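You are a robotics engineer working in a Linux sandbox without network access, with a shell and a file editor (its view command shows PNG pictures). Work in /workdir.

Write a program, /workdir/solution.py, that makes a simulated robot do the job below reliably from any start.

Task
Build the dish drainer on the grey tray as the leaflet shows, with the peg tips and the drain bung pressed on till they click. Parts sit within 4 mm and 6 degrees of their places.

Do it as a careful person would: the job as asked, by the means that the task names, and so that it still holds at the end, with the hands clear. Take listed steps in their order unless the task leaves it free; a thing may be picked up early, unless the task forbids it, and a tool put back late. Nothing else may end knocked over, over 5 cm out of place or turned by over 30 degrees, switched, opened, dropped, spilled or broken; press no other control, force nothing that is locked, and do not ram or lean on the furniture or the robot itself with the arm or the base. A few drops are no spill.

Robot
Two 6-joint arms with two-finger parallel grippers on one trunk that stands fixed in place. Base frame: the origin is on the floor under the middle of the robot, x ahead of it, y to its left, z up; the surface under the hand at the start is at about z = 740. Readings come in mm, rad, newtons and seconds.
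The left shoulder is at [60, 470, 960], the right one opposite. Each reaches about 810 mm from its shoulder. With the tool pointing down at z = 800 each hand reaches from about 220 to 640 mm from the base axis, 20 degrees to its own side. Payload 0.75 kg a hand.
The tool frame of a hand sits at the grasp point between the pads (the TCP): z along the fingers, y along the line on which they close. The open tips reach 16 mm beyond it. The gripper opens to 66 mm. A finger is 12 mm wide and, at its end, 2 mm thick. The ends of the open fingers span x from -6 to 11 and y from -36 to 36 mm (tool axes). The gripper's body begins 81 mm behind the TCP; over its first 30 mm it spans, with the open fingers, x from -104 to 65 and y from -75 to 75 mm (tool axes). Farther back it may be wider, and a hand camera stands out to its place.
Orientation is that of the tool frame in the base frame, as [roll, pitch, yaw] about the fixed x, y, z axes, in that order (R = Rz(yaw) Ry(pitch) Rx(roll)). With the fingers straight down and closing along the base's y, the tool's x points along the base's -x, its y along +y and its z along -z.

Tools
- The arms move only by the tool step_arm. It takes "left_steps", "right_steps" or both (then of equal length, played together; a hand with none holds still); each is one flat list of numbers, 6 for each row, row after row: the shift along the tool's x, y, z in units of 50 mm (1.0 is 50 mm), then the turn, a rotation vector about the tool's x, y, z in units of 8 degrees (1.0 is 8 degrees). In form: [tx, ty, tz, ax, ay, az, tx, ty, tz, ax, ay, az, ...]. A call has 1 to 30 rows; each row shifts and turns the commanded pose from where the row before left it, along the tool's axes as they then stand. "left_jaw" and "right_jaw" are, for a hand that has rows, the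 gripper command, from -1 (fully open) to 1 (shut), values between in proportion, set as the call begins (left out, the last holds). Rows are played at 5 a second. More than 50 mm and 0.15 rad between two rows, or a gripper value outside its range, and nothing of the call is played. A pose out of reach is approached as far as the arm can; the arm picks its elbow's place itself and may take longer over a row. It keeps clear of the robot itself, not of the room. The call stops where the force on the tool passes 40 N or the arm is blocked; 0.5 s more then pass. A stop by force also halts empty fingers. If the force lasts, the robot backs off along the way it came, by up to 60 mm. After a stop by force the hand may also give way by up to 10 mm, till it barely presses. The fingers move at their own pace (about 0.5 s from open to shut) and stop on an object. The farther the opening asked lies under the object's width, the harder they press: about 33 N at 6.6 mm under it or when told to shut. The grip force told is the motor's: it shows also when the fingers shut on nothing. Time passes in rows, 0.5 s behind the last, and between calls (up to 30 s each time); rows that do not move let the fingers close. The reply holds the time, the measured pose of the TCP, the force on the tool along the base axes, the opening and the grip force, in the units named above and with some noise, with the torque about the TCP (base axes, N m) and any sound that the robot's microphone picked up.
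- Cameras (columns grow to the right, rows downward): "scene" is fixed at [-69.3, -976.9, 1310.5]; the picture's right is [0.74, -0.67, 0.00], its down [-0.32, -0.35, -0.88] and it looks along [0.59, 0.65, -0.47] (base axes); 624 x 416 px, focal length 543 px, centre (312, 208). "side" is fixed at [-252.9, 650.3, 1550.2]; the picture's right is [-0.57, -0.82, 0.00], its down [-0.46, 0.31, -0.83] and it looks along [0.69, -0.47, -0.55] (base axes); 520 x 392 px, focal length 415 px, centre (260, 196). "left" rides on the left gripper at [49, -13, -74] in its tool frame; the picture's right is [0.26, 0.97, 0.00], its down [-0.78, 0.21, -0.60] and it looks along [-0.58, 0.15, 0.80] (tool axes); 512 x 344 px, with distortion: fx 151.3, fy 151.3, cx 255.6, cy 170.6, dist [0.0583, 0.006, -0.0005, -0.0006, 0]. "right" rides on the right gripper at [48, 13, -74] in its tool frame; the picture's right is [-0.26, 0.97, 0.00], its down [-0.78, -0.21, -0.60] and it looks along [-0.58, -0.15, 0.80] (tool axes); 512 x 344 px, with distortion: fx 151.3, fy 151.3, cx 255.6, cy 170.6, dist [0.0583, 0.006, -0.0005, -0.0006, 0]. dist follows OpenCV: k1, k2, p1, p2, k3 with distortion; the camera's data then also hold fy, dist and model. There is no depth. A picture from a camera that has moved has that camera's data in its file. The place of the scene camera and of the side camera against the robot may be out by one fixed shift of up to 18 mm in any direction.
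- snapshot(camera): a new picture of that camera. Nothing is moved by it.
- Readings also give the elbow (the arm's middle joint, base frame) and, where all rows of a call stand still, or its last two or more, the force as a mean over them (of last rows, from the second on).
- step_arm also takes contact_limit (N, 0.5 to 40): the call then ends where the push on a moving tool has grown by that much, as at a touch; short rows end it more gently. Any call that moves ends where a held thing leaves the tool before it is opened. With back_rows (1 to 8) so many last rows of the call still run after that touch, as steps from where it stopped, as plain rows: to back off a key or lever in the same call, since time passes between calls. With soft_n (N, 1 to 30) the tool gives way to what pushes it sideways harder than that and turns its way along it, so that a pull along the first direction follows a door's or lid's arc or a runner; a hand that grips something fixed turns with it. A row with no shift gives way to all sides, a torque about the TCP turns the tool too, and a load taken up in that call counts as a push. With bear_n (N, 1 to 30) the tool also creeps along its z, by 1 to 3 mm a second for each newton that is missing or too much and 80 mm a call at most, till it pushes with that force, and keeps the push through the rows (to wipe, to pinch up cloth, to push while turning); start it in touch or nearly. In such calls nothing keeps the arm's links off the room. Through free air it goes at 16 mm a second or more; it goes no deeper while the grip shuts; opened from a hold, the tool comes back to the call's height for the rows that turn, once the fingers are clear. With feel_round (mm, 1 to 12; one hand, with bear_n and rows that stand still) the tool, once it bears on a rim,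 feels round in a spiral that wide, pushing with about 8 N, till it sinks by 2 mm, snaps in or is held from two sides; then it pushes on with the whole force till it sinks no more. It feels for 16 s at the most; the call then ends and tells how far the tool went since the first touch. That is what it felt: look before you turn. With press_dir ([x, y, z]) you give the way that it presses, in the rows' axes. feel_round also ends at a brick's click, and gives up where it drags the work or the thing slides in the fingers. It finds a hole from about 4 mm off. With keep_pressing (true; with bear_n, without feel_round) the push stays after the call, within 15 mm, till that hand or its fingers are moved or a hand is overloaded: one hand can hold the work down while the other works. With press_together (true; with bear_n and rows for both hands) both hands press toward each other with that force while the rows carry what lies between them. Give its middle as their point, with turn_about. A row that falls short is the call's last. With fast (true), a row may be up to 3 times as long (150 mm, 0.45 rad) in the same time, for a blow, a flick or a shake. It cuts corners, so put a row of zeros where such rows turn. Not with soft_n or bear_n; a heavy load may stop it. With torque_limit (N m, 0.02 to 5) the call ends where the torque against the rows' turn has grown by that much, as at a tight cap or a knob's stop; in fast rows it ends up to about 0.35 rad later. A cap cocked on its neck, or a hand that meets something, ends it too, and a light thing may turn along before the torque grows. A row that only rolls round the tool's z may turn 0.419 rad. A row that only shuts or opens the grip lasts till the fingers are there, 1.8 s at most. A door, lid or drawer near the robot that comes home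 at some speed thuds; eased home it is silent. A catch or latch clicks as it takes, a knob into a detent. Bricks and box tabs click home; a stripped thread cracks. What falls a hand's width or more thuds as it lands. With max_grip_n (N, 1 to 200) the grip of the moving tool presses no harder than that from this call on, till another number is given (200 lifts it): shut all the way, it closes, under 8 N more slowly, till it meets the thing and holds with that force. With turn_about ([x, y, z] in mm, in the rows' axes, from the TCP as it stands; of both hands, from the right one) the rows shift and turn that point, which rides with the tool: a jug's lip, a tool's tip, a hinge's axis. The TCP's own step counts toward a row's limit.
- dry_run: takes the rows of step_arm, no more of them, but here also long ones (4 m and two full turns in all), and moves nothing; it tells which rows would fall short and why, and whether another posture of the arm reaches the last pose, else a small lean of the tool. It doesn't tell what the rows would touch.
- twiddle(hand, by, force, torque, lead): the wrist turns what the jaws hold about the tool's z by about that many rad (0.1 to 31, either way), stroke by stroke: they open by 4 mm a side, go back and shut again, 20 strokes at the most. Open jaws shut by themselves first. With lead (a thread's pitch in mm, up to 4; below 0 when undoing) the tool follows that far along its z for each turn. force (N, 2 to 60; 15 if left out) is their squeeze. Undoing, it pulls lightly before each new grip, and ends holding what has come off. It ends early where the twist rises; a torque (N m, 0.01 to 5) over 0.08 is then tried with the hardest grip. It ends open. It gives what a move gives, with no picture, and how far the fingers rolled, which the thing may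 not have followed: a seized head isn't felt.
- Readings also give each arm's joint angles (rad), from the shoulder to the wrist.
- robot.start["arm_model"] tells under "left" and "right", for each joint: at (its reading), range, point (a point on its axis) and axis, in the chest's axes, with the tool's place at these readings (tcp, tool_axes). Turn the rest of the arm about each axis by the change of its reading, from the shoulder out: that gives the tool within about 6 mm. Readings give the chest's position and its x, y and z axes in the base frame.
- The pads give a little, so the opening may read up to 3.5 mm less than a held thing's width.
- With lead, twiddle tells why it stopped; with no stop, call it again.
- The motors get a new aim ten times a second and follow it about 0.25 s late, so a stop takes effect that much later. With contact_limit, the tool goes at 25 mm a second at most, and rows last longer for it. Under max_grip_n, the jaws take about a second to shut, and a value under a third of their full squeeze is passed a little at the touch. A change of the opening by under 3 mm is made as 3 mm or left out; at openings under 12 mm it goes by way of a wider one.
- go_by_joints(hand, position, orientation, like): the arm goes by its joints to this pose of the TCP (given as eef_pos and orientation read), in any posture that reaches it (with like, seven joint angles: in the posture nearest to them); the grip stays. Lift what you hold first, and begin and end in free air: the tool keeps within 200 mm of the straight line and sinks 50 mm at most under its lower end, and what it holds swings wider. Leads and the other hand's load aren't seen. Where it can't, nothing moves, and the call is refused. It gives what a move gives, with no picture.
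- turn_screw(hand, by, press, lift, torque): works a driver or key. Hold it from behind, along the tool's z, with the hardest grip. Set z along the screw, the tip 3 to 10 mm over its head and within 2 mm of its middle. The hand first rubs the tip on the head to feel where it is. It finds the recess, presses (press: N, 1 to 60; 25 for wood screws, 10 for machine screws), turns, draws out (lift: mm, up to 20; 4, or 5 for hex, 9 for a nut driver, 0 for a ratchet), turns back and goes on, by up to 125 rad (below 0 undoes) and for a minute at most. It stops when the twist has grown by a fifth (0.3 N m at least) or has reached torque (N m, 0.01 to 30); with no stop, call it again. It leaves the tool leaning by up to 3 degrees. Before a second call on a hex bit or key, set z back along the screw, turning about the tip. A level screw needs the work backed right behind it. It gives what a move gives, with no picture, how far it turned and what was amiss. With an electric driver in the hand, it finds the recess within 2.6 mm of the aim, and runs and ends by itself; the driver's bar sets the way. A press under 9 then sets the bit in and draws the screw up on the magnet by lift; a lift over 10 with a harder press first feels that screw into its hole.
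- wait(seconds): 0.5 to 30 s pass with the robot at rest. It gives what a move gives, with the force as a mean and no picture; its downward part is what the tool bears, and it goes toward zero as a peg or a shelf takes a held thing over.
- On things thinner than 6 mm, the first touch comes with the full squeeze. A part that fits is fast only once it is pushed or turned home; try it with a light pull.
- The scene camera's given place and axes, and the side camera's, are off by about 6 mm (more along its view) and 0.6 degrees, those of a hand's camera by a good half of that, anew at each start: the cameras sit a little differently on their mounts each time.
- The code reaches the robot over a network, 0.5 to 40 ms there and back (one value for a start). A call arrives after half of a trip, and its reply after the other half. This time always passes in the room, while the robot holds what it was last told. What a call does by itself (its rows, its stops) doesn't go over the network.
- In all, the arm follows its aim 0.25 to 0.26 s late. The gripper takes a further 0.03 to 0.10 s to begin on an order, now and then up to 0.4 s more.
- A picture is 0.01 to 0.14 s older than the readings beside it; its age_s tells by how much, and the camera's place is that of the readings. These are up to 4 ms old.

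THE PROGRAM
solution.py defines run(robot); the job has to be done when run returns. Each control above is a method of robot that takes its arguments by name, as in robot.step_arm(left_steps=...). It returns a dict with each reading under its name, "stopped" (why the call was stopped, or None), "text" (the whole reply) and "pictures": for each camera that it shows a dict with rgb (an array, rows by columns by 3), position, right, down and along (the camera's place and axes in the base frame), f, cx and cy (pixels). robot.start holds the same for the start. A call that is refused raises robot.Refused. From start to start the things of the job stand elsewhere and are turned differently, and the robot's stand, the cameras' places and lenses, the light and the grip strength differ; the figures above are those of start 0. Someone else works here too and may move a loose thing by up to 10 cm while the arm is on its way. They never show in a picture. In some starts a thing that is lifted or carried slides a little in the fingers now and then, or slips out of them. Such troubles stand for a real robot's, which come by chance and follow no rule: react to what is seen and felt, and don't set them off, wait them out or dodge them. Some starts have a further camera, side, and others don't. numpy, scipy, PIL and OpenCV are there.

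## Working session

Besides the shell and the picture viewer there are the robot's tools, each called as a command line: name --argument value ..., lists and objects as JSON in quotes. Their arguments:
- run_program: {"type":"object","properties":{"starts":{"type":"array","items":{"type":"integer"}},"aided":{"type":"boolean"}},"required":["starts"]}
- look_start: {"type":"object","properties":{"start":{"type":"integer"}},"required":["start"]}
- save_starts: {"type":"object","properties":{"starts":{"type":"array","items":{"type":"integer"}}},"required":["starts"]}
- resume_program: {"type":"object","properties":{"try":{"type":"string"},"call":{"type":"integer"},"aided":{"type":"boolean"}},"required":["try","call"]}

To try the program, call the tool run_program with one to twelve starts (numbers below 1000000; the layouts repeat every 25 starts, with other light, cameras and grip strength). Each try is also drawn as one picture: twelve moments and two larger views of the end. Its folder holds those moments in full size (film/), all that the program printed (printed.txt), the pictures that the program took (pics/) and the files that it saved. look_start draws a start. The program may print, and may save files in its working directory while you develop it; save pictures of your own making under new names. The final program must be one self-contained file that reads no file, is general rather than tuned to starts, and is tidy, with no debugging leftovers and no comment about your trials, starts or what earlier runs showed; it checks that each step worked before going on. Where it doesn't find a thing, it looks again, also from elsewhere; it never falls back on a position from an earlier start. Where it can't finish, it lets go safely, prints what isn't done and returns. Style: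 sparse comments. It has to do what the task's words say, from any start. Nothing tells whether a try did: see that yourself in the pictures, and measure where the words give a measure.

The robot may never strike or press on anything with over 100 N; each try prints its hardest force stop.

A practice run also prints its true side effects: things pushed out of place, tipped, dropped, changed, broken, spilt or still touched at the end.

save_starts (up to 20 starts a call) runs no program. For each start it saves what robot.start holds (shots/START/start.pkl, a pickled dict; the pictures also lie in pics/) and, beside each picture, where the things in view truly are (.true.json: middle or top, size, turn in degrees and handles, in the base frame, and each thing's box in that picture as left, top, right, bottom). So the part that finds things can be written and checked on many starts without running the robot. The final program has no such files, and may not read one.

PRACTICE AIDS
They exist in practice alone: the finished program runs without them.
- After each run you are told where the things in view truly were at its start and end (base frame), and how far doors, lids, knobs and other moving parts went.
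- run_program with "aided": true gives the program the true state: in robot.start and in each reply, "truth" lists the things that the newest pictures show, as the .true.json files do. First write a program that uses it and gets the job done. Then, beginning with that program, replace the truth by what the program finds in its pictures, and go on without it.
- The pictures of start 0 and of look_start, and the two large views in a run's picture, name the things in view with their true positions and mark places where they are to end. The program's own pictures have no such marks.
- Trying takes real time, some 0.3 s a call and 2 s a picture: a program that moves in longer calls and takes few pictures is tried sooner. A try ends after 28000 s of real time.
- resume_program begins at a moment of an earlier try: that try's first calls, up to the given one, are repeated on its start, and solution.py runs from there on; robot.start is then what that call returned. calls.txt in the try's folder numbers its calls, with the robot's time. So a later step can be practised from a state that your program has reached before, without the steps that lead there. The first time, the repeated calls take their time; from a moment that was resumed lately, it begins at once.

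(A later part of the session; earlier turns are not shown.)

```bash
cd /workdir; cat dev/src/j_moves.py dev/src/g_solid.py
```

```text
SWEEPS = {'right': [((-176, -280, 240), 0, 0, 0), ((-86, -250, 210), 15, 15, 0), ((-86, -110, 230), 70, 25, 60),
                    ((-245, -200, 190), 30, 0, 0), ((-255, -400, 190), 0, 0, 0), ((-136, -380, 160), -80, 10, -60),
                    ((-250, -600, 190), -20, 0, 0), ((-46, -560, 190), 20, 15, 0), ((20, -700, 190), 0, 20, -10),
                    ((-190, -680, 160), 0, 15, -90)],
          'left': [((-176, 80, 250), 0, 0, 0), ((-96, 80, 230), -30, 25, -30), ((-226, 0, 210), -70, 10, -70),
                   ((-255, -60, 200), -10, 0, 0), ((-156, 170, 210), 50, 20, -20), ((-250, 130, 180), 0, 0, 0)]}
SQUEEZE = {'tip': 6, 'bung': 7, 'cup': 9}
SLIDE = [3, 0.3, 3, 0.02, 0.12, 0.02]
CREEP = np.array([0.1, 0.05, 0.1, 0.003, 0.015, 0.003])
TWIST, SWING = [0.3, 0.1, 0.3, 0.028, 0.035, 0.018], [5, 0.5, 5, 0.2, 0.3, 0.2]
NUDGE = [3, 3, 0.3, 0.002, 0.002, 0.025]


def cell_for(thing):
    return 4 if thing.kind in ('tray', 'holder') else 2.5


class Setback(Exception):
    """A step did not work and is to be tried afresh."""


class Mover(Planner):
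    """Single moves, looks and searches."""

    def checked(self, arm, reply):
        """Notices a lost load and a stopped move."""
        thing = arm.held
        if thing and arm.width < 0.4 * arm.grip.width:
            self.let_go(arm)
            thing.lost = True
            raise Setback(f'the {thing.kind} slipped out')
        if reply['stopped']:
            raise Setback('a move was stopped')

    def travel(self, arm, T, opening=None):
        for care in (1, 0.4, 0.1):
            path = self.route(arm, arm.links.solve(T), max(arm.width, opening or 0), care)
            if path:
                return self.checked(arm, arm.follow(path, opening))
        if T is arm.home or norm(arm.T[:3, 3] - arm.home[:3, 3]) < 60:
            raise Setback('no clear way')
        self.travel(arm, arm.home)
        self.travel(arm, T, opening)

    def glide(self, arm, T, step=12):
        self.checked(arm, arm.follow(arm.line(arm.T, T, step)))

    def jaws(self, arm, opening, force=200):
        return arm.play(arm.aim[None], opening, max_grip_n=force)

    def park(self, arm):
        if norm(arm.T[:3, 3] - arm.home[:3, 3]) > 60:
            self.travel(arm, arm.home, None if arm.held else OPEN)

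    def make_room(self, arm, point):
        """Parks the other arm if it is near the point."""
        other = self.other(arm)
        if np.sign(other.links.shoulder[1]) * (other.T[1, 3] - point[1]) < 330:
            self.park(other)

    def take_up(self, arm, thing, grip):
        """Enters in the map that the shut fingers hold the thing."""
        ideal, pinch = inv(grip.T), EZ * grip.depth
        local = inv(arm.T) @ thing.T @ nearest_turn(thing, arm.T @ ideal).T
        slide = pinch - carry(ideal @ inv(local), pinch)
        thing.attach(arm, pose(slide * [1, 0, 1]) @ ideal, [1, 0.6, 1, 0.03, 0.04, 0.03], pinch)
        arm.held, arm.grip, arm.misses, arm.setbacks = thing, grip, 0, 0
        self.handled.add(thing.kind)

    def let_go(self, arm):
        """Enters in the map that the held thing is loose again."""
        thing, arm.held = arm.held, None
        local, thing.shape = inv(self.mat.T) @ thing.T, SHAPES[thing.kind]
        thing.attach(self.mat, local, [1.5, 1.5, 1.5, 0.02, 0.02, 0.02], local[:3, 3])

    def refit(self, view, thing, sigma, tries=1):
        """Fits a thing that may have shifted, with all on it: where it was, or farther off if that matches clearly better."""
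        things, before = self.family([thing]), self.save()
        self.fit(view, things)
        plain, fitted, results = quality(things), self.save(), [(t.match, t.shown) for t in things]
        if plain > 0.9 and thing.parent not in self.arms:
            return
        self.restore(before)
        thing.loosen(sigma)
        if not self.register(view, things, 1.15, max(plain + 0.07, 0.66), tries + (plain < 0.8)):
            self.restore(fitted if plain > 0.55 else before)
            for t, result in zip(things, results):
                t.match, t.shown = result

    def amiss(self, thing, least, showing=0):
        """If enough of a thing and all on it should have shown in the last picture, and did not match."""
        things = self.family([thing])
        return sum(t.shown for t in things) >= showing and quality(things) < least

    def look(self, arm, *unsure):
        """Corrects the map by a new picture. Loose things that no longer match are sought nearby, or else noted as lost."""
        view = arm.snapshot()
        self.tray.loosen([0.15, 0.15, 0, 0, 0, 0.0007])
        for thing in self.things:
            thing.match = thing.shown = 0
            if thing.parent in self.arms and thing.kind in SQUEEZE:
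                thing.shape = squeezed(thing.kind, min(thing.parent.width / thing.parent.grip.width + 0.07, 1))
        known = [self.mat] + self.known(self.family(unsure))
        before = self.save()
        self.fit(view, known)
        odd = [t for t in known if t.parent is self.mat and self.amiss(t, 0.58, 14 + t.shape.size / 8)
               and norm(middle(t) - view.camera.T[:3, 3]) < 250 + t.shape.size / 2]
        if odd:
            self.restore(before)
            self.fit(view, [t for t in known if t not in self.family(odd)])
        for thing in odd + list(unsure):
            local = thing.local
            self.refit(view, thing, SLIDE if thing.parent in self.arms else NUDGE)
            if thing.kind == 'hoop rail' and thing.parent is self.mat and norm(offset(local, thing.local)[0]) > 7:
                thing.match = 0  # it was moved, and its row of holes could match in the wrong place
            if thing.parent in self.arms and thing.kind not in SNAPPING and self.amiss(thing, 0.55, 20):
                self.refit(view, thing, SWING, 4)
        for thing in odd:
            thing.lost = self.amiss(thing, 0.35 if thing is self.holder else 0.5)
        return view

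    def visit(self, arm, T):
        """Goes to a pose for a look; tells if it could."""
        if strain(arm, T) < NEVER and self.scene(arm).gap(loaded(arm, OPEN), T) > 15:
            try:
                self.travel(arm, T, None if arm.held else OPEN)
                return True
            except Setback:
                self.back_off(arm)
        return False

    def call_viewer(self, arm):
        """Brings the other hand up to watch the arm's load, since one camera cannot tell well how far off a thing is."""
        T = self.side_view(arm)
        return self.other(arm) if T is not None and self.visit(self.other(arm), T) else None

    def tour(self, arm, poses, look):
        """Goes to those poses that it can, and returns what look gives at each."""
        views = []
        for T in poses:
            T = arm.links.tool(arm.nearest(T))
            with contextlib.suppress(Setback):
                self.make_room(arm, T[:3, 3])
                if self.visit(arm, T):
                    views.append(look())
        return views

    def sweep(self, arm, scatter, look):
        """Pictures of the arm's side of the mat."""
        jitter = scatter * self.random.normal(size=(len(SWEEPS[arm.hand]), 3))
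        return self.tour(arm, [hand_pose(carry(self.mat.T, np.add(place, (20 * x, 40 * y, 0))), yaw + 40 * turn, lean, toward)
                               for (place, yaw, lean, toward), (x, y, turn) in zip(SWEEPS[arm.hand], jitter)], look)

    def views_of(self, point, distance, count, *unsure):
        """Frozen views of a point from different sides, taken by the arm that is best placed."""
        arm = min(self.arms, key=lambda arm: norm(point - arm.links.shoulder) + 120 * bool(arm.held))
        bearing = np.arctan2(*(point - arm.links.shoulder)[1::-1]) / DEG
        poses, scene, body = [], self.scene(), loaded(arm, OPEN)
        for turn in self.random.uniform(-15, 15) + np.array([0, -55, 55, -25, 25, -90, 90]):
            for lean, far in itertools.product((8, 25, 42), (0, 50, 100)):
                T = hand_pose(point, bearing + turn, lean, bearing + turn / 2) @ pose((-28, 0, -distance - far))
                if len(poses) < count and strain(arm, T) < 8 and scene.gap(body, T) > 20 and T[2, 3] > 800:
                    poses.append(T)
                    break
        return self.tour(arm, poses, lambda: self.freeze(self.look(arm, *unsure)))

    def confirm(self, thing, views):
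        """Takes close pictures of where a lost thing seems to be, and tells if it is there."""
        point, thing.lost = middle(thing), True
        close = self.views_of(point, 45 + 0.45 * thing.shape.size, 2)
        views += close
        reach = 25 + 0.7 * thing.shape.size
        mosaic = Mosaic(close, point - reach, point + reach, cell_for(thing))
        thing.lost = not close or self.find(thing, mosaic, 1.05 if thing.kind in SNAPPING else 0.85) < 0.66
        return not thing.lost

    def search_in(self, thing, views, low, high, mosaic=None):
        """Seeks a lost thing in the views; what is small or not plain is checked from close by."""
        for _ in range(3):
            fitness = self.find(thing, mosaic or Mosaic(views, low, high, cell_for(thing)))
            thing.lost, mosaic = fitness < 0.85 or thing.kind in SNAPPING, None
            if not thing.lost or fitness < 0.3 or self.confirm(thing, views):
                break
        return not thing.lost

    def locate(self, thing):
        """Finds a lost thing: near where it was, or else anywhere."""
        point, reach = np.r_[middle(thing)[:2], MAT_Z + 55 * (thing.kind in PROPPED)], 130 + 0.6 * thing.shape.size
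        views = self.views_of(point, 130 + 0.2 * thing.shape.size, 3)
        if views and self.search_in(thing, views, point - reach, point + reach):
            return True
        for arm in self.arms:
            views += self.sweep(arm, 1, lambda: self.freeze(self.look(arm)))
        return self.search_in(thing, views, self.mat.T[:2, 3] + SEARCH_LOW, self.mat.T[:2, 3] + SEARCH_HIGH)

    def back_off(self, arm):
        """Gets a hand out of touch after a mishap."""
        arm.anchor()
        if self.scene(arm).gap(loaded(arm, arm.width), arm.T) < 12:
            goal = raised(arm.T, 35) if arm.held else arm.T @ BACK
            arm.follow(arm.line(arm.T, arm.links.tool(arm.nearest(goal)), 10))
            arm.anchor()

    def get_bearings(self):
        """Learns the errors of both arms from the bench, and returns each hand's pictures of it."""
        for arm in self.arms:
            arm.anchor()
        cameras = [camera for camera in ('scene', 'side', 'scene') if camera in self.robot.start['pictures']]
        for attempt, camera in enumerate(cameras):
            self.find_bench(camera)
            pictures, agreed = {}, []
            for arm in self.arms:
                pictures[arm] = self.sweep(arm, min(attempt, 1), arm.snapshot)
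                self.find_mount(arm, pictures[arm])
                agreed.append(self.calibrate(arm, pictures[arm], [self.mat, self.holder]))
            if min(map(len, agreed)) > 2:
                return pictures
        raise Setback('the mat was not found')

    def survey(self):
        """Finds the tray and all loose parts."""
        pictures = self.get_bearings()

        def views(things):
            return [view for arm in self.arms for view in self.calibrate(arm, pictures[arm], things)]

        low, high = self.mat.T[:2, 3] + SEARCH_LOW, self.mat.T[:2, 3] + SEARCH_HIGH
        frozen = views([self.mat, self.holder])
        self.tray = self.unseen('tray')
        if self.search_in(self.tray, frozen, low, high) or self.locate(self.tray):
            self.tray.loosen([2, 2, 0, 0, 0, 0.01])
            frozen = views(self.family([self.mat]))
        self.tray_place, mosaic = self.tray.T, Mosaic(list(frozen), low, high)
        for kind, count in LOOSE.items():
            for _ in range(count):
                self.search_in(self.unseen(kind), frozen, low, high, mosaic)

    def unseen(self, kind):
        """A thing that is still to be found; the search begins at the middle of the mat."""
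        thing = Thing(self, kind, self.mat, pose((-120, -350, 0)), np.ones(6))
        thing.lost = True
        return thing



class Solid:
    """Some placed shapes as one body, for telling how far it is from others."""

    def __init__(self, things):
        rods, planes, probes = [np.zeros((0, 7))], [], [np.zeros((0, 4))]
        for thing in things:
            T, shape = thing.T, thing.shape
            rods.append(np.c_[carry(T, shape.rods[:, :3]), carry(T, shape.rods[:, 3:6]), shape.rods[:, 6]])
            planes += [hull @ inv(T) for hull in shape.hulls]
            probes.append(np.c_[carry(T, shape.probes[:, :3]), shape.probes[:, 3]])
        rods, self.probes = np.vstack(rods), np.vstack(probes).astype(np.float32)
        self.centres, self.radii = ((rods[:, :3] + rods[:, 3:6]) / 2).astype(np.float32), rods[:, 6].astype(np.float32)
        self.halves, self.axes = norm(rods[:, :3] - self.centres).astype(np.float32), unit(rods[:, :3] - self.centres).astype(np.float32)
        self.planes = np.vstack(planes + [[0, 0, 0, 999]]).astype(np.float32)
        self.firsts = np.cumsum([0] + [len(hull) for hull in planes])

    def distance(self, points):
        points = points.astype(np.float32)
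        result = np.maximum.reduceat(self.planes[:, :3] @ points.T + self.planes[:, 3:], self.firsts).min(0)
        if len(self.radii):
            along = points @ self.axes.T - dot(self.centres, self.axes)
            square = dot(points, points)[:, None] - 2 * points @ self.centres.T + dot(self.centres, self.centres) - along ** 2
            result = np.minimum(result, np.maximum(np.sqrt(np.abs(square)) - self.radii, np.abs(along) - self.halves).min(1))
        return result

    def gap(self, other, T):
        """The distance to another solid that is carried by T."""
        theirs, ours = carry(T, other.probes[:, :3]), self.probes
        ours = ours[((ours[:, :3] > theirs.min(0) - 30) & (ours[:, :3] < theirs.max(0) + 30)).all(1)]
        return min((self.distance(theirs) - other.probes[:, 3]).min(),
                   (other.distance(carry(inv(T), ours[:, :3])) - ours[:, 3]).min(initial=99))
```

```bash
cd /workdir; cat dev/src/c_vision.py
```

```text
SWELL = 0.3  # pixels by which blur and light can make a thing look stouter or slimmer
USUAL = {'mat': 0.78, 'holder': 0.72, 'tray': 0.66, 'hoop rail': 0.78, 'peg rail': 0.78, 'hoop': 0.54, 'peg': 0.58,
         'tip': 0.72, 'bung': 0.6, 'cup': 0.7, 'strainer': 0.6, 'finger+': 0.8, 'finger-': 0.8}


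def outline(marks, eye, up):
    """Where the marks lie as seen from the eye, their outward directions, their tints and how plainly they face it."""
    points, along, radius = marks[:, :3], marks[:, 3:6], marks[:, 12]
    sight = eye[..., None, :] - points
    across = sight - along * dot(sight, along)[..., None]
    slants = np.array([dot(unit(sight), marks[:, k:k + 3]) for k in (6, 9)])
    first, second = slants > 0.04
    plain = np.where((slants > 0.04) & (slants < 0.15), 0.3, 1).prod(0)
    lean, across = np.minimum(radius / np.maximum(norm(across), 1e-6), 1)[..., None], unit(across)
    points = points + radius[:, None] * (across * lean + cross(along, across) * np.sqrt(1 - lean ** 2))
    along = np.where((first | (radius > 0))[..., None], along, -along)
    tint = np.where(first & second, marks[:, 14], marks[:, 15]).astype(int)
    light = first * (up @ marks[:, 6:9].T) - second * (up @ marks[:, 9:12].T)
    tint = np.where(tint == LIT, BRIGHT * (light > 0.4) + DARK * (light < -0.4), tint)
    tint[(tint == PALE) & (np.abs(light) < 0.7)] = WARM
    return points, along, tint, plain * (first | second | ((radius > 0) & (lean[..., 0] < 0.85)))


def hidden(eye, points, things):
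    """Which points have a solid between them and the eye."""
    far = norm(points - eye)
    rays = (points - eye) / far[:, None]
    result = np.zeros(len(points), bool)
    rods = [np.zeros((0, 8))]
    if not len(points):
        return result
    for thing in things:
        T, grow = thing.T, thing.margin
        for planes in thing.shape.hulls:
            normals = planes[:, :3] @ T[:3, :3].T
            height = normals @ (eye - T[:3, 3]) + planes[:, 3] - grow
            rate = normals @ rays.T + 1e-9
            meets = -height[:, None] / rate
            enter = np.where(rate < 0, meets, 0).max(0)
            result |= (enter < np.where(rate > 0, meets, 1e9).min(0)) & (enter < far - 0.5)
        own = thing.shape.rods
        if len(own):
            rods.append(np.hstack([carry(T, own[:, :3]), carry(T, own[:, 3:6]), own[:, 6:] * (1, 0) + grow]))
    rods = np.vstack(rods)
    length, axis = norm(rods[:, 3:6] - rods[:, :3]), unit(rods[:, 3:6] - rods[:, :3])
    height = dot(eye - rods[:, :3], axis)
    aside = eye - rods[:, :3] - axis * height[:, None]
    rate, b = rays @ axis.T + 1e-9, rays @ aside.T
    a = 1 - rate * rate + 1e-9
    root = b * b - a * (dot(aside, aside) - rods[:, 6] ** 2)
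    i, j = np.nonzero(root > 0)
    a, b, root = a[i, j], b[i, j], np.sqrt(root[i, j])
    ends = np.array([-rods[j, 7] - height[j], length[j] + rods[j, 7] - height[j]]) / rate[i, j]
    enter, leave = np.maximum((-b - root) / a, ends.min(0)), np.minimum((root - b) / a, ends.max(0))
    result[i[(enter < leave) & (leave > 0) & (enter < far[i] - 0.5)]] = True
    return result


def edge_strength(change, tint):
    """From 0 to 1: how much a relative change of colour, going outward, is like the expected edge."""
    size = np.sqrt(np.abs(2 * dot(change, change) - 5 * dot(change, TINTS[BRIGHT]) ** 2))
    agrees = np.clip(0.5 - dot(change, TINTS[tint]) / (0.25 * size + 0.004), 0.1, 1)
    return size ** 2 / (size ** 2 + 0.035 ** 2) * np.where(tint == ANY, np.float32(0.8), agrees)


@functools.lru_cache(4)
def smoothed(view):
    return cv2.GaussianBlur(view.rgb.astype(np.float32), (0, 0), 0.55)


@functools.lru_cache(4)
def slopes(view, blur):
    soft = cv2.GaussianBlur(np.log(smoothed(view) + 40), (0, 0), blur)
    return [cv2.Sobel(soft, cv2.CV_32F, i, 1 - i, ksize=1, scale=0.2 + 0.25 * blur) for i in (1, 0)]


class View:
    """One picture; its camera is a frame of the map."""

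    def __init__(self, picture, camera):
        self.camera, self.rgb = camera, picture['rgb']
        self.focal = np.array([picture['f'], picture.get('fy', picture['f'])])
        self.centre = np.array([picture['cx'], picture['cy']])
        self.lens = np.array(picture.get('dist', np.zeros(5)), float)
        self.clear = np.pad(np.ones(np.subtract(self.rgb.shape[:2], 6), np.uint8), 3)
        self.fingers, self.blockers = [], []

    def frozen(self, ground, explained):
        """The same picture, with the camera fixed to the ground and with the fingers and the explained pixels struck out."""
        result = copy.copy(self)
        result.camera, result.clear = Fixture(ground, self.camera.T), self.clear.copy()
        result.fingers = [placed(finger.kind, finger.T, finger.margin) for finger in self.fingers]
        result.clear[tuple(explained.round().astype(int).T[::-1])] = 0
        for finger in self.fingers:
            for corners in finger.shape.corners:
                points = carry(inv(self.camera.T) @ finger.T, (corners[:, None] + corners).reshape(-1, 3) / 2)
                outline_pixels = cv2.convexHull(self.project(points[points[:, 2] > 5]).clip(-999, 999).astype(np.int32))
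                cv2.fillConvexPoly(result.clear, outline_pixels, 0)
        result.clear = cv2.erode(result.clear, np.ones((7, 7), np.uint8))
        return result

    def project(self, points):
        """Pixels of points given in the camera's frame."""
        depth = np.maximum(points[..., 2], 1e-3)
        x, y = np.clip(points[..., 0] / depth, -4, 4), np.clip(points[..., 1] / depth, -4, 4)
        r = x * x + y * y
        k1, k2, p1, p2, _ = self.lens.tolist()
        gain = 1 + r * (k1 + r * k2) + 2 * p1 * y + 2 * p2 * x
        (fx, fy), (cx, cy) = self.focal.tolist(), self.centre.tolist()
        return np.stack([(x * gain + p2 * r) * fx + cx, (y * gain + p1 * r) * fy + cy], -1)

    def contains(self, pixels):
        found = cv2.remap(self.clear, np.array(pixels, np.float32, ndmin=3), None, cv2.INTER_NEAREST) if pixels.size else np.zeros(0)
        return found.reshape(pixels.shape[:-1]) > 0

    def trace(self, marks, relative):
        """Marks of a thing at poses relative to the camera: points, pixels, outward normals, weights and tints."""
        eye = -dot(np.swapaxes(relative[..., :3, :3], -1, -2), relative[..., None, :3, 3])
        points, along, tint, facing = outline(marks, eye, self.camera.T[2, :3] @ relative[..., :3, :3])
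        seen = carry(relative, points)
        pixels = self.project(seen)
        step = (self.project(carry(relative, points + along * 0.1)) - pixels) * 10
        weight = np.minimum(norm(step) * marks[:, 13] / 3, 1) * facing * (self.contains(pixels) & (seen[..., 2] > 8))
        return seen, pixels, unit(step)[..., ::-1] * [-1, 1], weight, tint

    def pushes(self, seen, pixels, normals):
        """How far outward the marks move in the picture for a shift along each of the camera's axes."""
        return np.stack([dot(self.project(seen + axis * 0.05) - pixels, normals) / 0.05 for axis in np.eye(3)], 1)

    def nearest_edges(self, pixels, normals, tint, spread):
        """For each mark: how far outward the likeliest edge lies, and its strength."""
        reach = np.ceil(2.5 * spread.max()) + 1
        steps = np.arange(-reach, reach + 0.1, 0.5)
        grid = pixels[:, None] + normals[:, None] * steps[:, None]
        sideways = (normals[:, ::-1] * [-0.9, 0.9])[:, None]
        profile = sum(cv2.remap(smoothed(self), (grid + k * sideways).astype(np.float32), None, cv2.INTER_CUBIC,
                                borderMode=cv2.BORDER_REPLICATE) for k in (-1, 0, 1)) / 3
        change, steps = profile[:, 2:] - profile[:, :-2], steps[1:-1]
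        size = norm(change)
        worth = edge_strength(change / (profile[:, 1:-1] + 40), tint[:, None])
        worth[:, 1:-1] *= (size[:, 1:-1] >= size[:, :-2]) & (size[:, 1:-1] > size[:, 2:])
        best = np.argmax((worth * np.exp(-0.5 * (steps / spread[:, None]) ** 2))[:, 1:-1], axis=1) + 1
        rows = np.arange(len(best))
        a, b, c = (size[rows, best + k] for k in (-1, 0, 1))
        return steps[best] + 0.25 * np.clip((a - c) / np.minimum(a - 2 * b + c, -1e-6), -1, 1), worth[rows, best]

    def response(self, pixels, normals, tint, blur):
        """Edge strength right at the pixels, in the picture blurred so far."""
        gx, gy = (cv2.remap(g, pixels.astype(np.float32), None, cv2.INTER_LINEAR) for g in slopes(self, blur))
        nx, ny = normals[..., :1].astype(np.float32), normals[..., 1:].astype(np.float32)
        across, along = gx * nx + gy * ny, gx * ny - gy * nx
        return edge_strength(across, tint) / (1 + 4 * dot(along, along) / (dot(across, across) + 1e-9))

    def darkness(self, thing):
        """From 0 to 1: how much of a thing's inside is far darker than the picture's bright parts."""
        shape = thing.shape
        pixels = self.project(carry(inv(self.camera.T) @ thing.T, blend_points(shape.middle, shape.probes[:, :3], 0.5)))
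        inner = cv2.remap(smoothed(self), np.float32([pixels]), None, cv2.INTER_LINEAR, borderMode=cv2.BORDER_REPLICATE).max(-1)
        return np.clip(4 - 5 * inner / np.percentile(self.rgb[:120:4, ::4].max(-1), 80), 0, 1).mean()

    def blots(self, thing, solids):
        """How many dark spots show on a rail where it has no hole. A blank is a point of a face and a ring round it."""
        back = inv(self.camera.T)
        blanks = carry(back @ thing.T, thing.shape.blanks)
        facing = dot(unit(cross(blanks[:, 3] - blanks[:, 0], blanks[:, 1] - blanks[:, 0])), unit(blanks[:, 0]))
        pixels = self.project(blanks).astype(np.float32)
        light = cv2.remap(smoothed(self), pixels, None, cv2.INTER_LINEAR, borderMode=cv2.BORDER_REPLICATE).sum(-1) + 30
        dark = (light[:, 0] < 0.7 * light[:, 1:].min(1)) & (facing > 0.25) & self.contains(pixels[:, 0])
        dark &= (blanks[:, 0, 2] > 20) & (norm(blanks[:, 0]) < 300)
        dark[dark] = ~hidden(self.camera.T[:3, 3], carry(self.camera.T, blanks[dark, 0]), solids + self.fingers + self.blockers)
        return (np.diff(np.sort(thing.shape.blanks[dark, 0, 0]), prepend=-1e3) > 8).sum()

    def votes(self, kind, T, shifts, blur):
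        """The summed edge strength of a thing at pose T, for each shift, and how much of it showed."""
        back, shape = inv(self.camera.T), SHAPES[kind]
        seen, pixels, normals, weight, tint = self.trace(shape.marks[::2], back @ T)
        shown = (weight > 0) & ~hidden(0 * EZ, seen, [placed(kind, back @ T, -0.3)])
        if not shown.any():
            return np.zeros(len(shifts)), 0
        centre = carry(T, shape.middle)
        moves = self.project(carry(back, centre + shifts)) - self.project(carry(back, centre))
        return self.response(pixels[shown] + moves[:, None], normals[shown], tint[shown], blur) @ weight[shown], weight[shown].sum()


class Fixture:
    """A pose that goes with a frame and has no errors of its own."""

    def __init__(self, parent, T):
        self.parent, self.local, self.twists = parent, inv(parent.T) @ T, parent.twists

    @property
    def T(self):
        return self.parent.T @ self.local


class Frame:
    """A pose in a parent frame, with six error states in the map: shifts and turns about a pivot."""
    shape, margin = None, -0.3

    def __init__(self, chart, parent, local, sigma):
        self.chart, self.states = chart, chart.allot(6)
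        self.attach(parent, local, sigma)

    def attach(self, parent, local, sigma, pivot=None):
        self.parent, self.local = parent, local
        self.pivot = np.zeros(3) if pivot is None else carry(inv(local), np.asarray(pivot, float))
        self.chart.reset(self.states, sigma)

    @property
    def T(self):
        return self.local if self.parent is None else self.parent.T @ self.local

    def twists(self):
        """The frame's twist in the world for each state of the map."""
        if self.parent is None:
            result, axes = np.zeros((6, len(self.chart.cov))), np.eye(3)
        else:
            result, axes = self.parent.twists(), self.parent.T[:3, :3].T
        result[:3, self.states[:3]] = axes.T
        result[:, self.states[3:]] = screw(axes, carry(self.T, self.pivot))
        return result

    def correct(self, change):
        move = spin(change[3:], carry(self.local, self.pivot))
        move[:3, 3] += change[:3]
        self.local = move @ self.local

    def loosen(self, sigma):
        self.chart.cov[self.states, self.states] += np.square(sigma)


class Thing(Frame):
    def __init__(self, chart, kind, parent, local, sigma):
        super().__init__(chart, parent, local, sigma)
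        self.kind, self.shape = kind, SHAPES[kind]
        self.match = self.shown = 0
        self.lost, self.level = False, 1
        chart.things.append(self)


class Chart:
    """The map: frames, their joint covariance, and how a picture corrects them."""

    def __init__(self):
        self.cov, self.owners, self.things = np.zeros((0, 0)), [], []
        self.random = np.random.default_rng(0)

    def allot(self, count):
        first = len(self.cov)
        self.cov = np.pad(self.cov, (0, count))
        return np.arange(first, first + count)

    def reset(self, states, sigma):
        self.cov[states, :] = self.cov[:, states] = 0
        self.cov[states, states] = np.square(sigma)

    def shift(self, change):
        for owner in self.owners + self.things:
            if change[owner.states].any():
                owner.correct(change[owner.states])

    def save(self):
        return self.cov.copy(), [(owner, dict(vars(owner))) for owner in self.owners + self.things]

    def restore(self, saved):
        self.cov = saved[0].copy()
        for owner, values in saved[1]:
            vars(owner).update(values)

    def register(self, view, things, good=0.85, least=0.62, tries=3):
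        """Fits things whose common place in the picture is unsure; keeps the best of some tries, if any will do."""
        before = best = self.save()
        for attempt in range(tries + 1):
            self.restore(before)
            self.fit(view, things, self.search(view, things, 700 * attempt) if attempt else None, (4, 3, 2, 1.5, 1.2, 1, 1))
            if quality(things) > least:
                best, least = self.save(), quality(things) + 0.02
            if least > good:
                break
        self.restore(best)
        return best is not before

    def relative_twists(self, view, thing):
        """How the thing moves in the camera's frame with each state."""
        back = inv(view.camera.T)
        adjoint = np.zeros((6, 6))
        adjoint[:3, :3] = adjoint[3:, 3:] = back[:3, :3]
        adjoint[:3, 3:] = cross(back[:3, 3], back[:3, :3].T).T
        return adjoint @ (thing.twists() - view.camera.twists())

    def visible(self, view, things):
        """For each thing, the marks that should show."""
        camera = view.camera.T
        traces = [view.trace(t.shape.marks, inv(camera) @ t.T) for t in things]
        points = np.vstack([tr[0][tr[3] > 0] for tr in traces])
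        owner = np.concatenate([np.full((tr[3] > 0).sum(), t.margin > 0) for t, tr in zip(things, traces)])
        covered = np.zeros(len(points), bool)
        solid = [t for t in self.things if t.margin < 0 and (t in things or not t.lost)]
        covered[~owner] = hidden(camera[:3, 3], carry(camera, points[~owner]), solid + view.fingers + view.blockers)
        covered[owner] = hidden(camera[:3, 3], carry(camera, points[owner]), solid)
        result, first = {}, 0
        for thing, tr in zip(things, traces):
            marks = thing.shape.marks[tr[3] > 0]
            result[thing], first = marks[~covered[first:first + len(marks)]], first + len(marks)
        return result

    def search(self, view, things, count=1200):
        """Moves the things together to where their edges agree best, as far as their uncertainty allows."""
        camera = inv(view.camera.T)
        traces = [view.trace(m, camera @ t.T) for t, m in self.visible(view, things).items()]
        seen, pixels, normals, weight, tint = (np.concatenate(x) for x in zip(*traces))
        if len(seen) < 12 or weight.sum() < 3:
            return
        pick = self.random.choice(len(seen), min(160, (weight > 0).sum()), replace=False, p=weight / weight.sum())
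        twists, middle = self.relative_twists(view, things[0]), seen[pick].mean(0)
        twists[:3] += cross(twists[3:].T, middle).T
        cov = twists @ self.cov @ twists.T + np.diag([1e-4] * 3 + [1e-9] * 3)
        root = np.linalg.cholesky(cov)

        def place(draws):
            moves = draws @ root.T
            return view.project(carry(np.float32(pose(moves[:, :3] + middle, moves[:, 3:])), np.float32(seen[pick] - middle)))

        draws = self.random.normal(size=(count, 6))
        spread = np.median(norm(place(draws[:30]) - pixels[pick]))
        for blur in (5, 3.5, 2.4, 1.6, 1.1, 0.8, 0.8):
            if blur > max(0.6 * spread, 1.1):
                continue
            at = place(draws)
            score = np.where(view.contains(at), view.response(at, normals[pick], tint[pick], blur), 0.25).mean(1)
            best = draws[np.argsort(0.004 * dot(draws, draws) - score)[:count // 40]]
            parents = best[self.random.integers(len(best), size=(2, count // 2))]
            draws = parents[0] + self.random.normal(size=(count // 2, 1)) * 0.25 * (parents[1] - parents[0])
            draws += self.random.normal(size=draws.shape) * self.random.uniform(0.2, 1.5, (len(draws), 1)) * min(blur / spread, 0.6)
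            draws[:len(best)] = best
        moved = self.cov @ twists.T @ np.linalg.solve(cov, root @ best[0])
        self.shift(moved)
        return moved

    def fit(self, view, things, moved=None, spreads=(2.5, 2, 1.5, 1.2, 1, 1), keep=True):
        """Corrects the map by the picture's edges. Each thing is told how much of it showed and matched."""
        moved = np.zeros(len(self.cov)) if moved is None else moved
        for turn, spread in enumerate(spreads):
            if turn in (0, len(spreads) - 2):
                for thing in things:
                    thing.match = thing.shown = 0
                shown = {t: m for t, m in self.visible(view, things).items() if len(m) > 5}
                if not shown:
                    return
                twists = np.array([self.relative_twists(view, t) for t in shown])
                active = np.flatnonzero(twists.any(axis=(0, 1)))
                twists, size, cov = twists[..., active], len(active), self.cov[:, active]
            camera = inv(view.camera.T)
            traces = [view.trace(m, camera @ t.T) for t, m in shown.items()]
            seen, pixels, normals, weight, tint = (np.concatenate(x) for x in zip(*traces))
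            gap, strength = view.nearest_edges(pixels, normals, tint, np.full(len(pixels), spread))
            push = view.pushes(seen, pixels, normals)
            rows = np.hstack([push, cross(seen, push)])
            ends = np.cumsum([0] + [len(m) for m in shown.values()])
            change = np.zeros(len(moved))
            for _ in range(2):
                info, pull = np.zeros((size, size)), np.zeros(size)
                for thing, A, a, b in zip(shown, twists, ends, ends[1:]):
                    J, w = rows[a:b], weight[a:b]
                    miss = gap[a:b] - J @ (A @ change[active])
                    thing.shown, ways = w.sum(), w[:, None] * shown[thing][:, 3:6] ** 2
                    ways *= (ways.sum(0) + 3) ** -0.5
                    thing.match = (strength[a:b] * np.exp(-(miss / 0.9) ** 2)) @ ways.sum(1) / max(ways.sum(), 1e-6)
                    w = w * strength[a:b] / (1 + (miss / (0.7 * spread)) ** 2) ** 2 / 0.8 ** 2
                    weighted = (J - w @ J / (w.sum() + SWELL ** -2)).T * w
                    own = weighted @ J
                    slack = np.hstack([np.eye(6, 3) * 0.15, screw(np.eye(3), seen[a:b].mean(0)) * 0.001])
                    damp = inv(np.eye(6) + own @ slack @ slack.T)
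                    info += A.T @ (damp @ own) @ A
                    pull += A.T @ (damp @ weighted @ gap[a:b])
                shrink = np.eye(size) + info @ cov[active]
                change = cov @ np.linalg.solve(shrink, pull + info @ moved[active]) - moved
            self.shift(change)
            moved = moved + change
        if keep:
            drop = cov @ np.linalg.solve(shrink, info) @ cov.T
            self.cov = self.cov - (drop + drop.T) / 2


def moved_marks(marks, T):
    result = marks.copy()
    result[:, :3] = carry(T, marks[:, :3])
    result[:, 3:12] = (marks[:, 3:12].reshape(-1, 3, 3) @ T[:3, :3].T).reshape(-1, 9)
    return result


def quality(things):
    """How well the things matched, where 1 is usual."""
    return sum(t.match * t.shown / (USUAL[t.kind] * t.level) for t in things) / (sum(t.shown for t in things) + 3)
```

```bash
cd /workdir; sed -n 215,481p dev/src/k_job.py; cat dev/exp/e3.py dev/exp/log.py
```

```text
    def sought(self):
        """The lost things, the biggest first; low ones wait till the hands are empty, since a load blocks the view."""
        lost = [t for t in self.things if t.lost and t not in self.missing]
        busy = any(arm.held for arm in self.arms)
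        return sorted((t for t in lost if not (busy and t.kind in SNAPPING)), key=lambda t: -t.shape.size)

    def come_over(self, arm, T, opening=None):
        """Stops well above a pose, to see that the way down is free."""
        self.make_room(arm, T[:3, 3])
        if norm(arm.T[:3, 3] - T[:3, 3]) > 70:
            above = arm.links.tool(arm.nearest(raised(T, 55)))
            if strain(arm, above) < NEVER and self.scene(arm).gap(loaded(arm, opening or arm.width), above) > 8:
                self.travel(arm, above, opening)
                self.watch(arm, *filter(None, [arm.held]))

    def close_on(self, arm, thing, grip, relative):
        """Brings the open hand from close by to its pose relative to the thing, and shuts it."""
        for _ in range(2):
            self.watch(arm, thing)
            shift, _ = offset(arm.T, thing.T @ relative @ BACK)
            if norm(shift) < 4:
                break
            self.glide(arm, thing.T @ relative @ BACK)
        self.glide(arm, thing.T @ relative @ pose(-EZ * 12))
        self.look(arm, thing)
        arm.settle(thing.T @ relative, -arm.T[:3, 2] * 10)
        if norm(offset(arm.T, thing.T @ relative)[0]) > 1.5 and norm(arm.force) < 20:
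            arm.settle(thing.T @ relative, -arm.T[:3, 2] * 6)
        if norm(offset(arm.T, thing.T @ relative)[0]) > (4.5 if thing.kind in SNAPPING else 9):
            raise Setback(f'the hand cannot get at the {thing.kind}')
        arm.anchor(thing.T @ relative)
        self.jaws(arm, 0, SQUEEZE.get(thing.kind, 200))
        if not 0.4 * grip.width < arm.width < grip.width + 4:
            self.jaws(arm, grip.opening)
            thing.lost, thing.level = thing.parent not in self.arms, 1
            raise Setback(f'the grip missed the {thing.kind}')

    def grasp(self, thing, plan):
        arm, relative = plan.arm, inv(thing.T) @ plan.tool
        self.worn[arm, id(plan.grip)] += 1
        self.come_over(arm, thing.T @ relative @ BACK, plan.grip.opening)
        self.travel(arm, thing.T @ relative @ BACK, plan.grip.opening)
        thing.loosen([1, 1, 0.5, 0.005, 0.005, 0.01])
        self.close_on(arm, thing, plan.grip, relative)

    def slide_tray(self, plan):
        arm, tray = plan.arm, self.tray
        self.grasp(tray, plan)
        T = arm.T
        arm.follow(arm.line(T, plan.move @ T, 4), rest=3)
        self.jaws(arm, plan.grip.opening)
        shift, turn = offset(T, arm.T)
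        tray.local = inv(self.mat.T) @ pose(shift * [1, 1, 0]) @ spin(turn * EZ, T[:3, 3]) @ tray.T
        tray.loosen([3, 3, 0, 0, 0, 0.04])
        self.glide(arm, arm.T @ BACK)
        self.watch(arm, tray)

    def fetch(self, thing, plan):
        arm = plan.arm
        self.grasp(thing, plan)
        T, under = arm.T, self.family([self.tray]) if self.over_tray(middle(thing)) else [self.holder] * (thing.parent is self.holder)
        self.take_up(arm, thing, plan.grip)
        self.glide(arm, raised(T, 32), 8)
        self.look(arm, thing)
        if any(t.lost for t in under):
            self.glide(arm, T, 5)
            self.release(arm)
            raise Setback(f'the {thing.kind} is caught')

    def hand_over(self, thing, plan):
        giver, taker, passing = plan.arm, plan.passing.taker, plan.passing
        relative = nearest_turn(thing, giver.T @ inv(plan.grip.T)).T @ plan.grip.T @ inv(passing.giving) @ passing.taking
        self.worn[taker, id(passing.grip)] += 1.5
        self.make_room(giver, passing.giving[:3, 3])
        self.travel(giver, passing.giving)
        thing.loosen(CREEP)
        self.look(giver, thing)
        if self.whim and thing.kind == 'hoop' and self.call_viewer(giver):
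            self.look(taker, thing)
        self.travel(taker, thing.T @ relative @ BACK, passing.grip.opening)
        giver.anchor()
        self.close_on(taker, thing, passing.grip, relative)
        self.jaws(giver, plan.grip.opening)
        giver.held = None
        self.take_up(taker, thing, passing.grip)
        self.glide(giver, giver.T @ BACK)
        self.look(taker, thing)
        self.park(giver)

    def release(self, arm):
        self.jaws(arm, arm.grip.opening)
        self.let_go(arm)

    def lay_down(self, arm, T, rest):
        """Lets go of what the hand holds at a pose, from which it comes to rest in another."""
        thing = arm.held
        Fitting(self, arm, lambda: T, 0).lower()
        self.release(arm)
        thing.local = inv(self.mat.T) @ rest @ inv(T) @ thing.T
        self.glide(arm, arm.T @ BACK)
        self.watch(arm, thing)

    def unload(self, arm):
        """Lays what the hand holds on a free spot of the mat, leaning as it does."""
        thing, body = arm.held, loaded(arm, arm.grip.opening)
        spots, room = self.spots(thing)
        self.back_off(arm)
        spots = spots[np.argsort(norm(spots - middle(thing)) - 10 * room.clip(max=30))[:40]]
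        for yaw, spot in itertools.product((0, 45, -45, 90, -90), spots):
            T = pose(spot - middle(thing)) @ spin(EZ * yaw * DEG, middle(thing)) @ arm.T
            T = raised(T, spot[2] + 3 - (carry(T, body.probes[:, :3])[:, 2] - body.probes[:, 3]).min())
            if max(strain(arm, T), strain(arm, raised(T, 40))) < NEVER and self.scene(arm).gap(body, T) > 2:
                self.make_room(arm, spot)
                self.travel(arm, raised(T, 40))
                self.glide(arm, T, 6)
                self.release(arm)
                thing.lost = True
                return self.glide(arm, raised(arm.T, 40))
        raise Setback(f'no room to lay the {thing.kind} down')

    def fit_in(self, arm, thing, step):
        fitting = Fitting(self, arm, lambda: self.seat(step), step.travel, [under.part for under in step.on])
        fitting.lower()
        if fitting.snaps:
            self.clicked.add(thing)
        short = fitting.miss()[2] > 3.5
        self.release(arm)
        self.pin(step, thing)
        self.tray.loosen([0.5, 0.5, 0, 0, 0, 0.003])
        self.glide(arm, arm.T @ BACK)
        self.look(arm, self.tray)
        if not fitting.snaps and (short or self.amiss(thing, 0.55) or not self.sits(step, thing)):
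            self.recheck(step, thing)

    def recheck(self, step, part):
        """Looks from two more sides if a part is in its seat; if not, it is lost."""
        part.lost = True
        views = self.views_of(middle(part), 45 + 0.45 * part.shape.size, 2, self.tray)
        self.pin(step, part)
        results = []
        for view in views:
            self.refit(view, part, [1, 1, 1, 0.04, 0.04, 0.01])
            results.append(copy.copy(part))
        part.lost = quality(results) < 0.5 or not self.sits(step, part)

    def free(self, kind):
        return [t for t in self.parts(kind) if not t.lost and all(t is not step.part for step in self.steps)]

    def attempt(self, step):
        """Gets a part to the step's seat, by as many stages as it takes."""
        for arm in self.arms:
            if arm.held and (arm.held.kind != step.kind or arm.setbacks > 2):
                self.unload(arm)
        free = [arm.held for arm in self.arms if arm.held] or sorted(self.free(step.kind), key=lambda t: (
            not self.sits(step, t), self.failures[t] > 3, not self.over_tray(middle(t)), t.parent is self.holder,
            self.failures[t], not may_roll(t), t.T[1, 3]))
        haul = free and free[0].parent not in self.arms and self.haul(free[0], lambda: self.seat(step), step.travel + 12)
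        if haul:
            self.slide_tray(haul)
        for _ in range(6):
            thing, plan = next(((t, plan) for t in free for plan in [self.plan(t, self.seat(step), step.travel + 12)] if plan), (None, None))
            if plan is None:
                self.missing -= set(self.parts(step.kind))
                step.tries += not free
                for t in free:
                    if t.parent in self.arms:
                        self.unload(t.parent)
                    t.lost = True
                raise Setback(f'no {step.kind} can be brought there')
            free = [thing]
            self.failures[thing] += 1
            if plan.arm.held is not thing:
                self.fetch(thing, plan)
            if hasattr(plan, 'passing'):
                self.hand_over(thing, plan)
            elif hasattr(plan, 'stop'):
                self.lay_down(plan.arm, plan.stop, plan.rest)
            else:
                return self.fit_in(plan.arm, thing, step)

    def recover(self):
        """Finds what was lost. Less is asked of a thing that shows poorly in this light."""
        for thing in self.sought():
            before = middle(thing)
            if not self.locate(thing):
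                self.missing.add(thing)
            if thing.lost or norm(middle(thing) - before) < 3:
                thing.level = max(0.85 * thing.level, 0.6)

    def review(self):
        """Notes which steps are done, and returns those that are not."""
        for step in self.steps:
            if step.part and (step.part.lost or step.part.parent in [self.mat, *self.arms]):
                step.part = None
            for part in self.free(step.kind) if not step.part and all(under.part for under in step.on) else ():
                if part.parent not in self.arms and self.sits(step, part) and (part in self.clicked or step.kind not in SNAPPING):
                    step.part = part
                    if part.parent is self.mat:
                        self.pin(step, part)
        return [step for step in self.steps if not step.part]

    def inspect(self):
        """Looks the drainer over once more; a part that does not show in its place is sought."""
        results = {step.part: [] for step in self.steps}

        def look():
            self.look(self.right, self.tray)
            for part in results:
                results[part].append(copy.copy(part))

        point = middle(self.tray) + EZ * 60
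        bearing = np.arctan2(*(point - self.right.links.shoulder)[1::-1]) / DEG
        self.tour(self.right, [hand_pose(point, bearing + turn, 22, bearing + turn) @ pose((-28, 0, -150)) for turn in (-40, 0, 40)], look)
        for step in self.steps:
            shots = results[step.part]
            if step.part not in self.clicked and quality(shots) < 0.45 and sum(shot.shown for shot in shots) > 25:
                self.recheck(step, step.part)

    def build(self):
        """Does the steps in their order, each till it is done or has failed too often."""
        self.survey()
        self.recover()
        self.steps, inspected, shaken = self.list_steps(), False, False
        self.sockets += [(step.kind, self.tray, step.seat) for step in self.steps if step.kind in PROPPED]
        for _ in range(TRIES * len(self.steps)):
            try:
                for arm in self.arms if shaken else ():
                    arm.setbacks += 1
                    self.back_off(arm)
                shaken = False
                self.recover()
                pending = self.review()
                if pending and pending[0].tries < TRIES:
                    self.whim, inspected = min(pending[0].tries, 3), False
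                    if not pending[0].tries:
                        self.worn.clear()
                    pending[0].tries += 1
                    if self.tray.lost:
                        self.missing.discard(self.tray)
                    else:
                        self.attempt(pending[0])
                elif pending or inspected:
                    break
                else:
                    self.inspect()
                    inspected = True
            except (Setback, ValueError, self.robot.Refused):
                shaken = True

    def finish(self):
        """Frees the hands and takes them away."""
        for arm in self.arms:
            for action in (self.back_off, self.unload, self.unload, self.park, self.back_off, self.park):
                if arm.held or action != self.unload:
                    with contextlib.suppress(Setback, self.robot.Refused):
                        action(arm)


def run(robot):
    builder = Builder(robot)
    try:
        builder.build()
    except Exception as error:
        print(f'Stopped: {error}')
    builder.finish()
    pending = [step.kind for step in builder.review()] if builder.steps else ['all steps']
    print('Not done: ' + ', '.join(pending) if pending else 'The drainer is built.')
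_run=run
def run(robot):
    tap=Tap(robot); W=[]; init=Builder.__init__
    Builder.__init__=lambda s,r: (W.append(s),init(s,r))[1]
    try: _run(tap)
    except Stop: print('stopped early')
    tap.log.append(('note',tap.n,'end',state(W[0]))); tap.dump(); print('done',sum(s.part is not None for s in W[0].steps),'setbacks',len(tap.setbacks),'calls',tap.n,'cpu',round(time.process_time()),'wall',round(time.time()-tap.t0))
import pickle, time, sys, traceback
cv2.setNumThreads(1)
class Stop(BaseException): pass
class Tap:
    """Wraps the robot and records all."""
    def __init__(s,robot): s.r=robot; s.start=robot.start; s.log=[]; s.n=s.pics=0; s.Refused=robot.Refused; s.t0=time.time(); s.setbacks=[]
    def __getattr__(s,name):
        def f(**k):
            s.n+=1
            try: r=getattr(s.r,name)(**k)
            except s.Refused as e: s.log.append(('refused',s.n,name,k,str(e))); raise
            c=dict(r); c.pop('truth',None)
            if c.get('pictures'):
                c['pictures']={n:{**p,'rgb':s.pics} for n,p in c['pictures'].items()}; s.pics+=1
            s.log.append(('call',s.n,name,k,c)); return r
        return f
    def note(s,*a):
        s.log.append(('note',s.n)+a)
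        if a[0]=='setback': s.setbacks.append(a[1])
        if a[0] in('setback','plan') and (len(s.setbacks)>=14 or s.n>1700 or time.time()-s.t0>3900): raise Stop
    def dump(s): pickle.dump((s.start,s.log),open('log.pkl','wb'))
def state(w):
    return dict(things=[(t.kind,t.T,t.match,t.shown) for t in w.things],lost=[t.lost for t in w.things],cpu=time.process_time(),arms={a.hand:dict(T=a.T,q=a.q,bias=a.bias,camera=a.camera.T,aim=a.aim,width=a.width,held=None if a.held is None else w.things.index(a.held)) for a in w.arms})
def plain(x):
    if isinstance(x,Arm): return x.hand
    if isinstance(x,SimpleNamespace): return {k:plain(v) for k,v in vars(x).items()}
    return x
def after(cls,name):
    def deco(g):
        f=getattr(cls,name)
        def h(s,*a,**k): r=f(s,*a,**k); g(s,r,*a,**k); return r
        setattr(cls,name,h)
    return deco
Builder.trace=lambda s,*a: s.robot.note(*map(plain,a))
@after(Mover,'look')
def _(s,v,arm,*u): s.trace('look',arm.hand,state(s),[s.things.index(t) for t in u])
@after(World,'find')
def _(s,q,t,m,*a): s.trace('find',t.kind,s.things.index(t),q,t.T,len(m.views))
@after(Fitting,'hover')
def _(s,r,aside,*a): s.world.trace('near',aside,s.miss(),quality([s.thing]))
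@after(Arm,'advance')
def _(a,r,*x):
    f=sys._getframe(2); L=f.f_locals
    if f.f_code.co_name=='sink': a.world.trace('down',L['height'],L['self'].miss(),a.force,a.width)
    if f.f_code.co_name=='press': a.world.trace('push',L['force'],a.T[:3,3]-L['T'][:3,3],a.force,a.width,r['text'])
@after(Fitting,'stands')
def _(s,r): s.world.trace('seated',s.thing.kind,s.miss(),r,quality([s.thing]))
@after(Planner,'side_view')
def _(s,r,arm): s.trace('side',None if r is None else r[:3,3])
@after(Planner,'plan')
def _(s,r,t,*a): r and s.trace('plan',t.kind,r)
@after(Planner,'haul')
def _(s,r,*a): r and s.trace('plan','tray',r)
@after(Builder,'fit_in')
def _(s,r,arm,t,step): s.trace('released',step.kind,t.T[:3,3]-s.seat(step)[:3,3],quality([t]),t.shown,t in s.clicked)
@after(Builder,'recheck')
def _(s,r,step,t): s.trace('rechecked',step.kind,t.T[:3,3]-s.seat(step)[:3,3],t.lost)
@after(Builder,'inspect')
def _(s,r): s.trace('inspected')
@after(Builder,'list_steps')
def _(s,r): s.trace('surveyed')
def catching(name):
    f=getattr(Builder,name)
    def h(s,*a):
        try: return f(s,*a)
        except Exception as e:
            if not isinstance(e,Setback): s.trace('error',traceback.format_exc())
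            s.trace('setback',str(e)); raise
    setattr(Builder,name,h)
for _n in ('attempt','recover','inspect','review','survey'): catching(_n)
```

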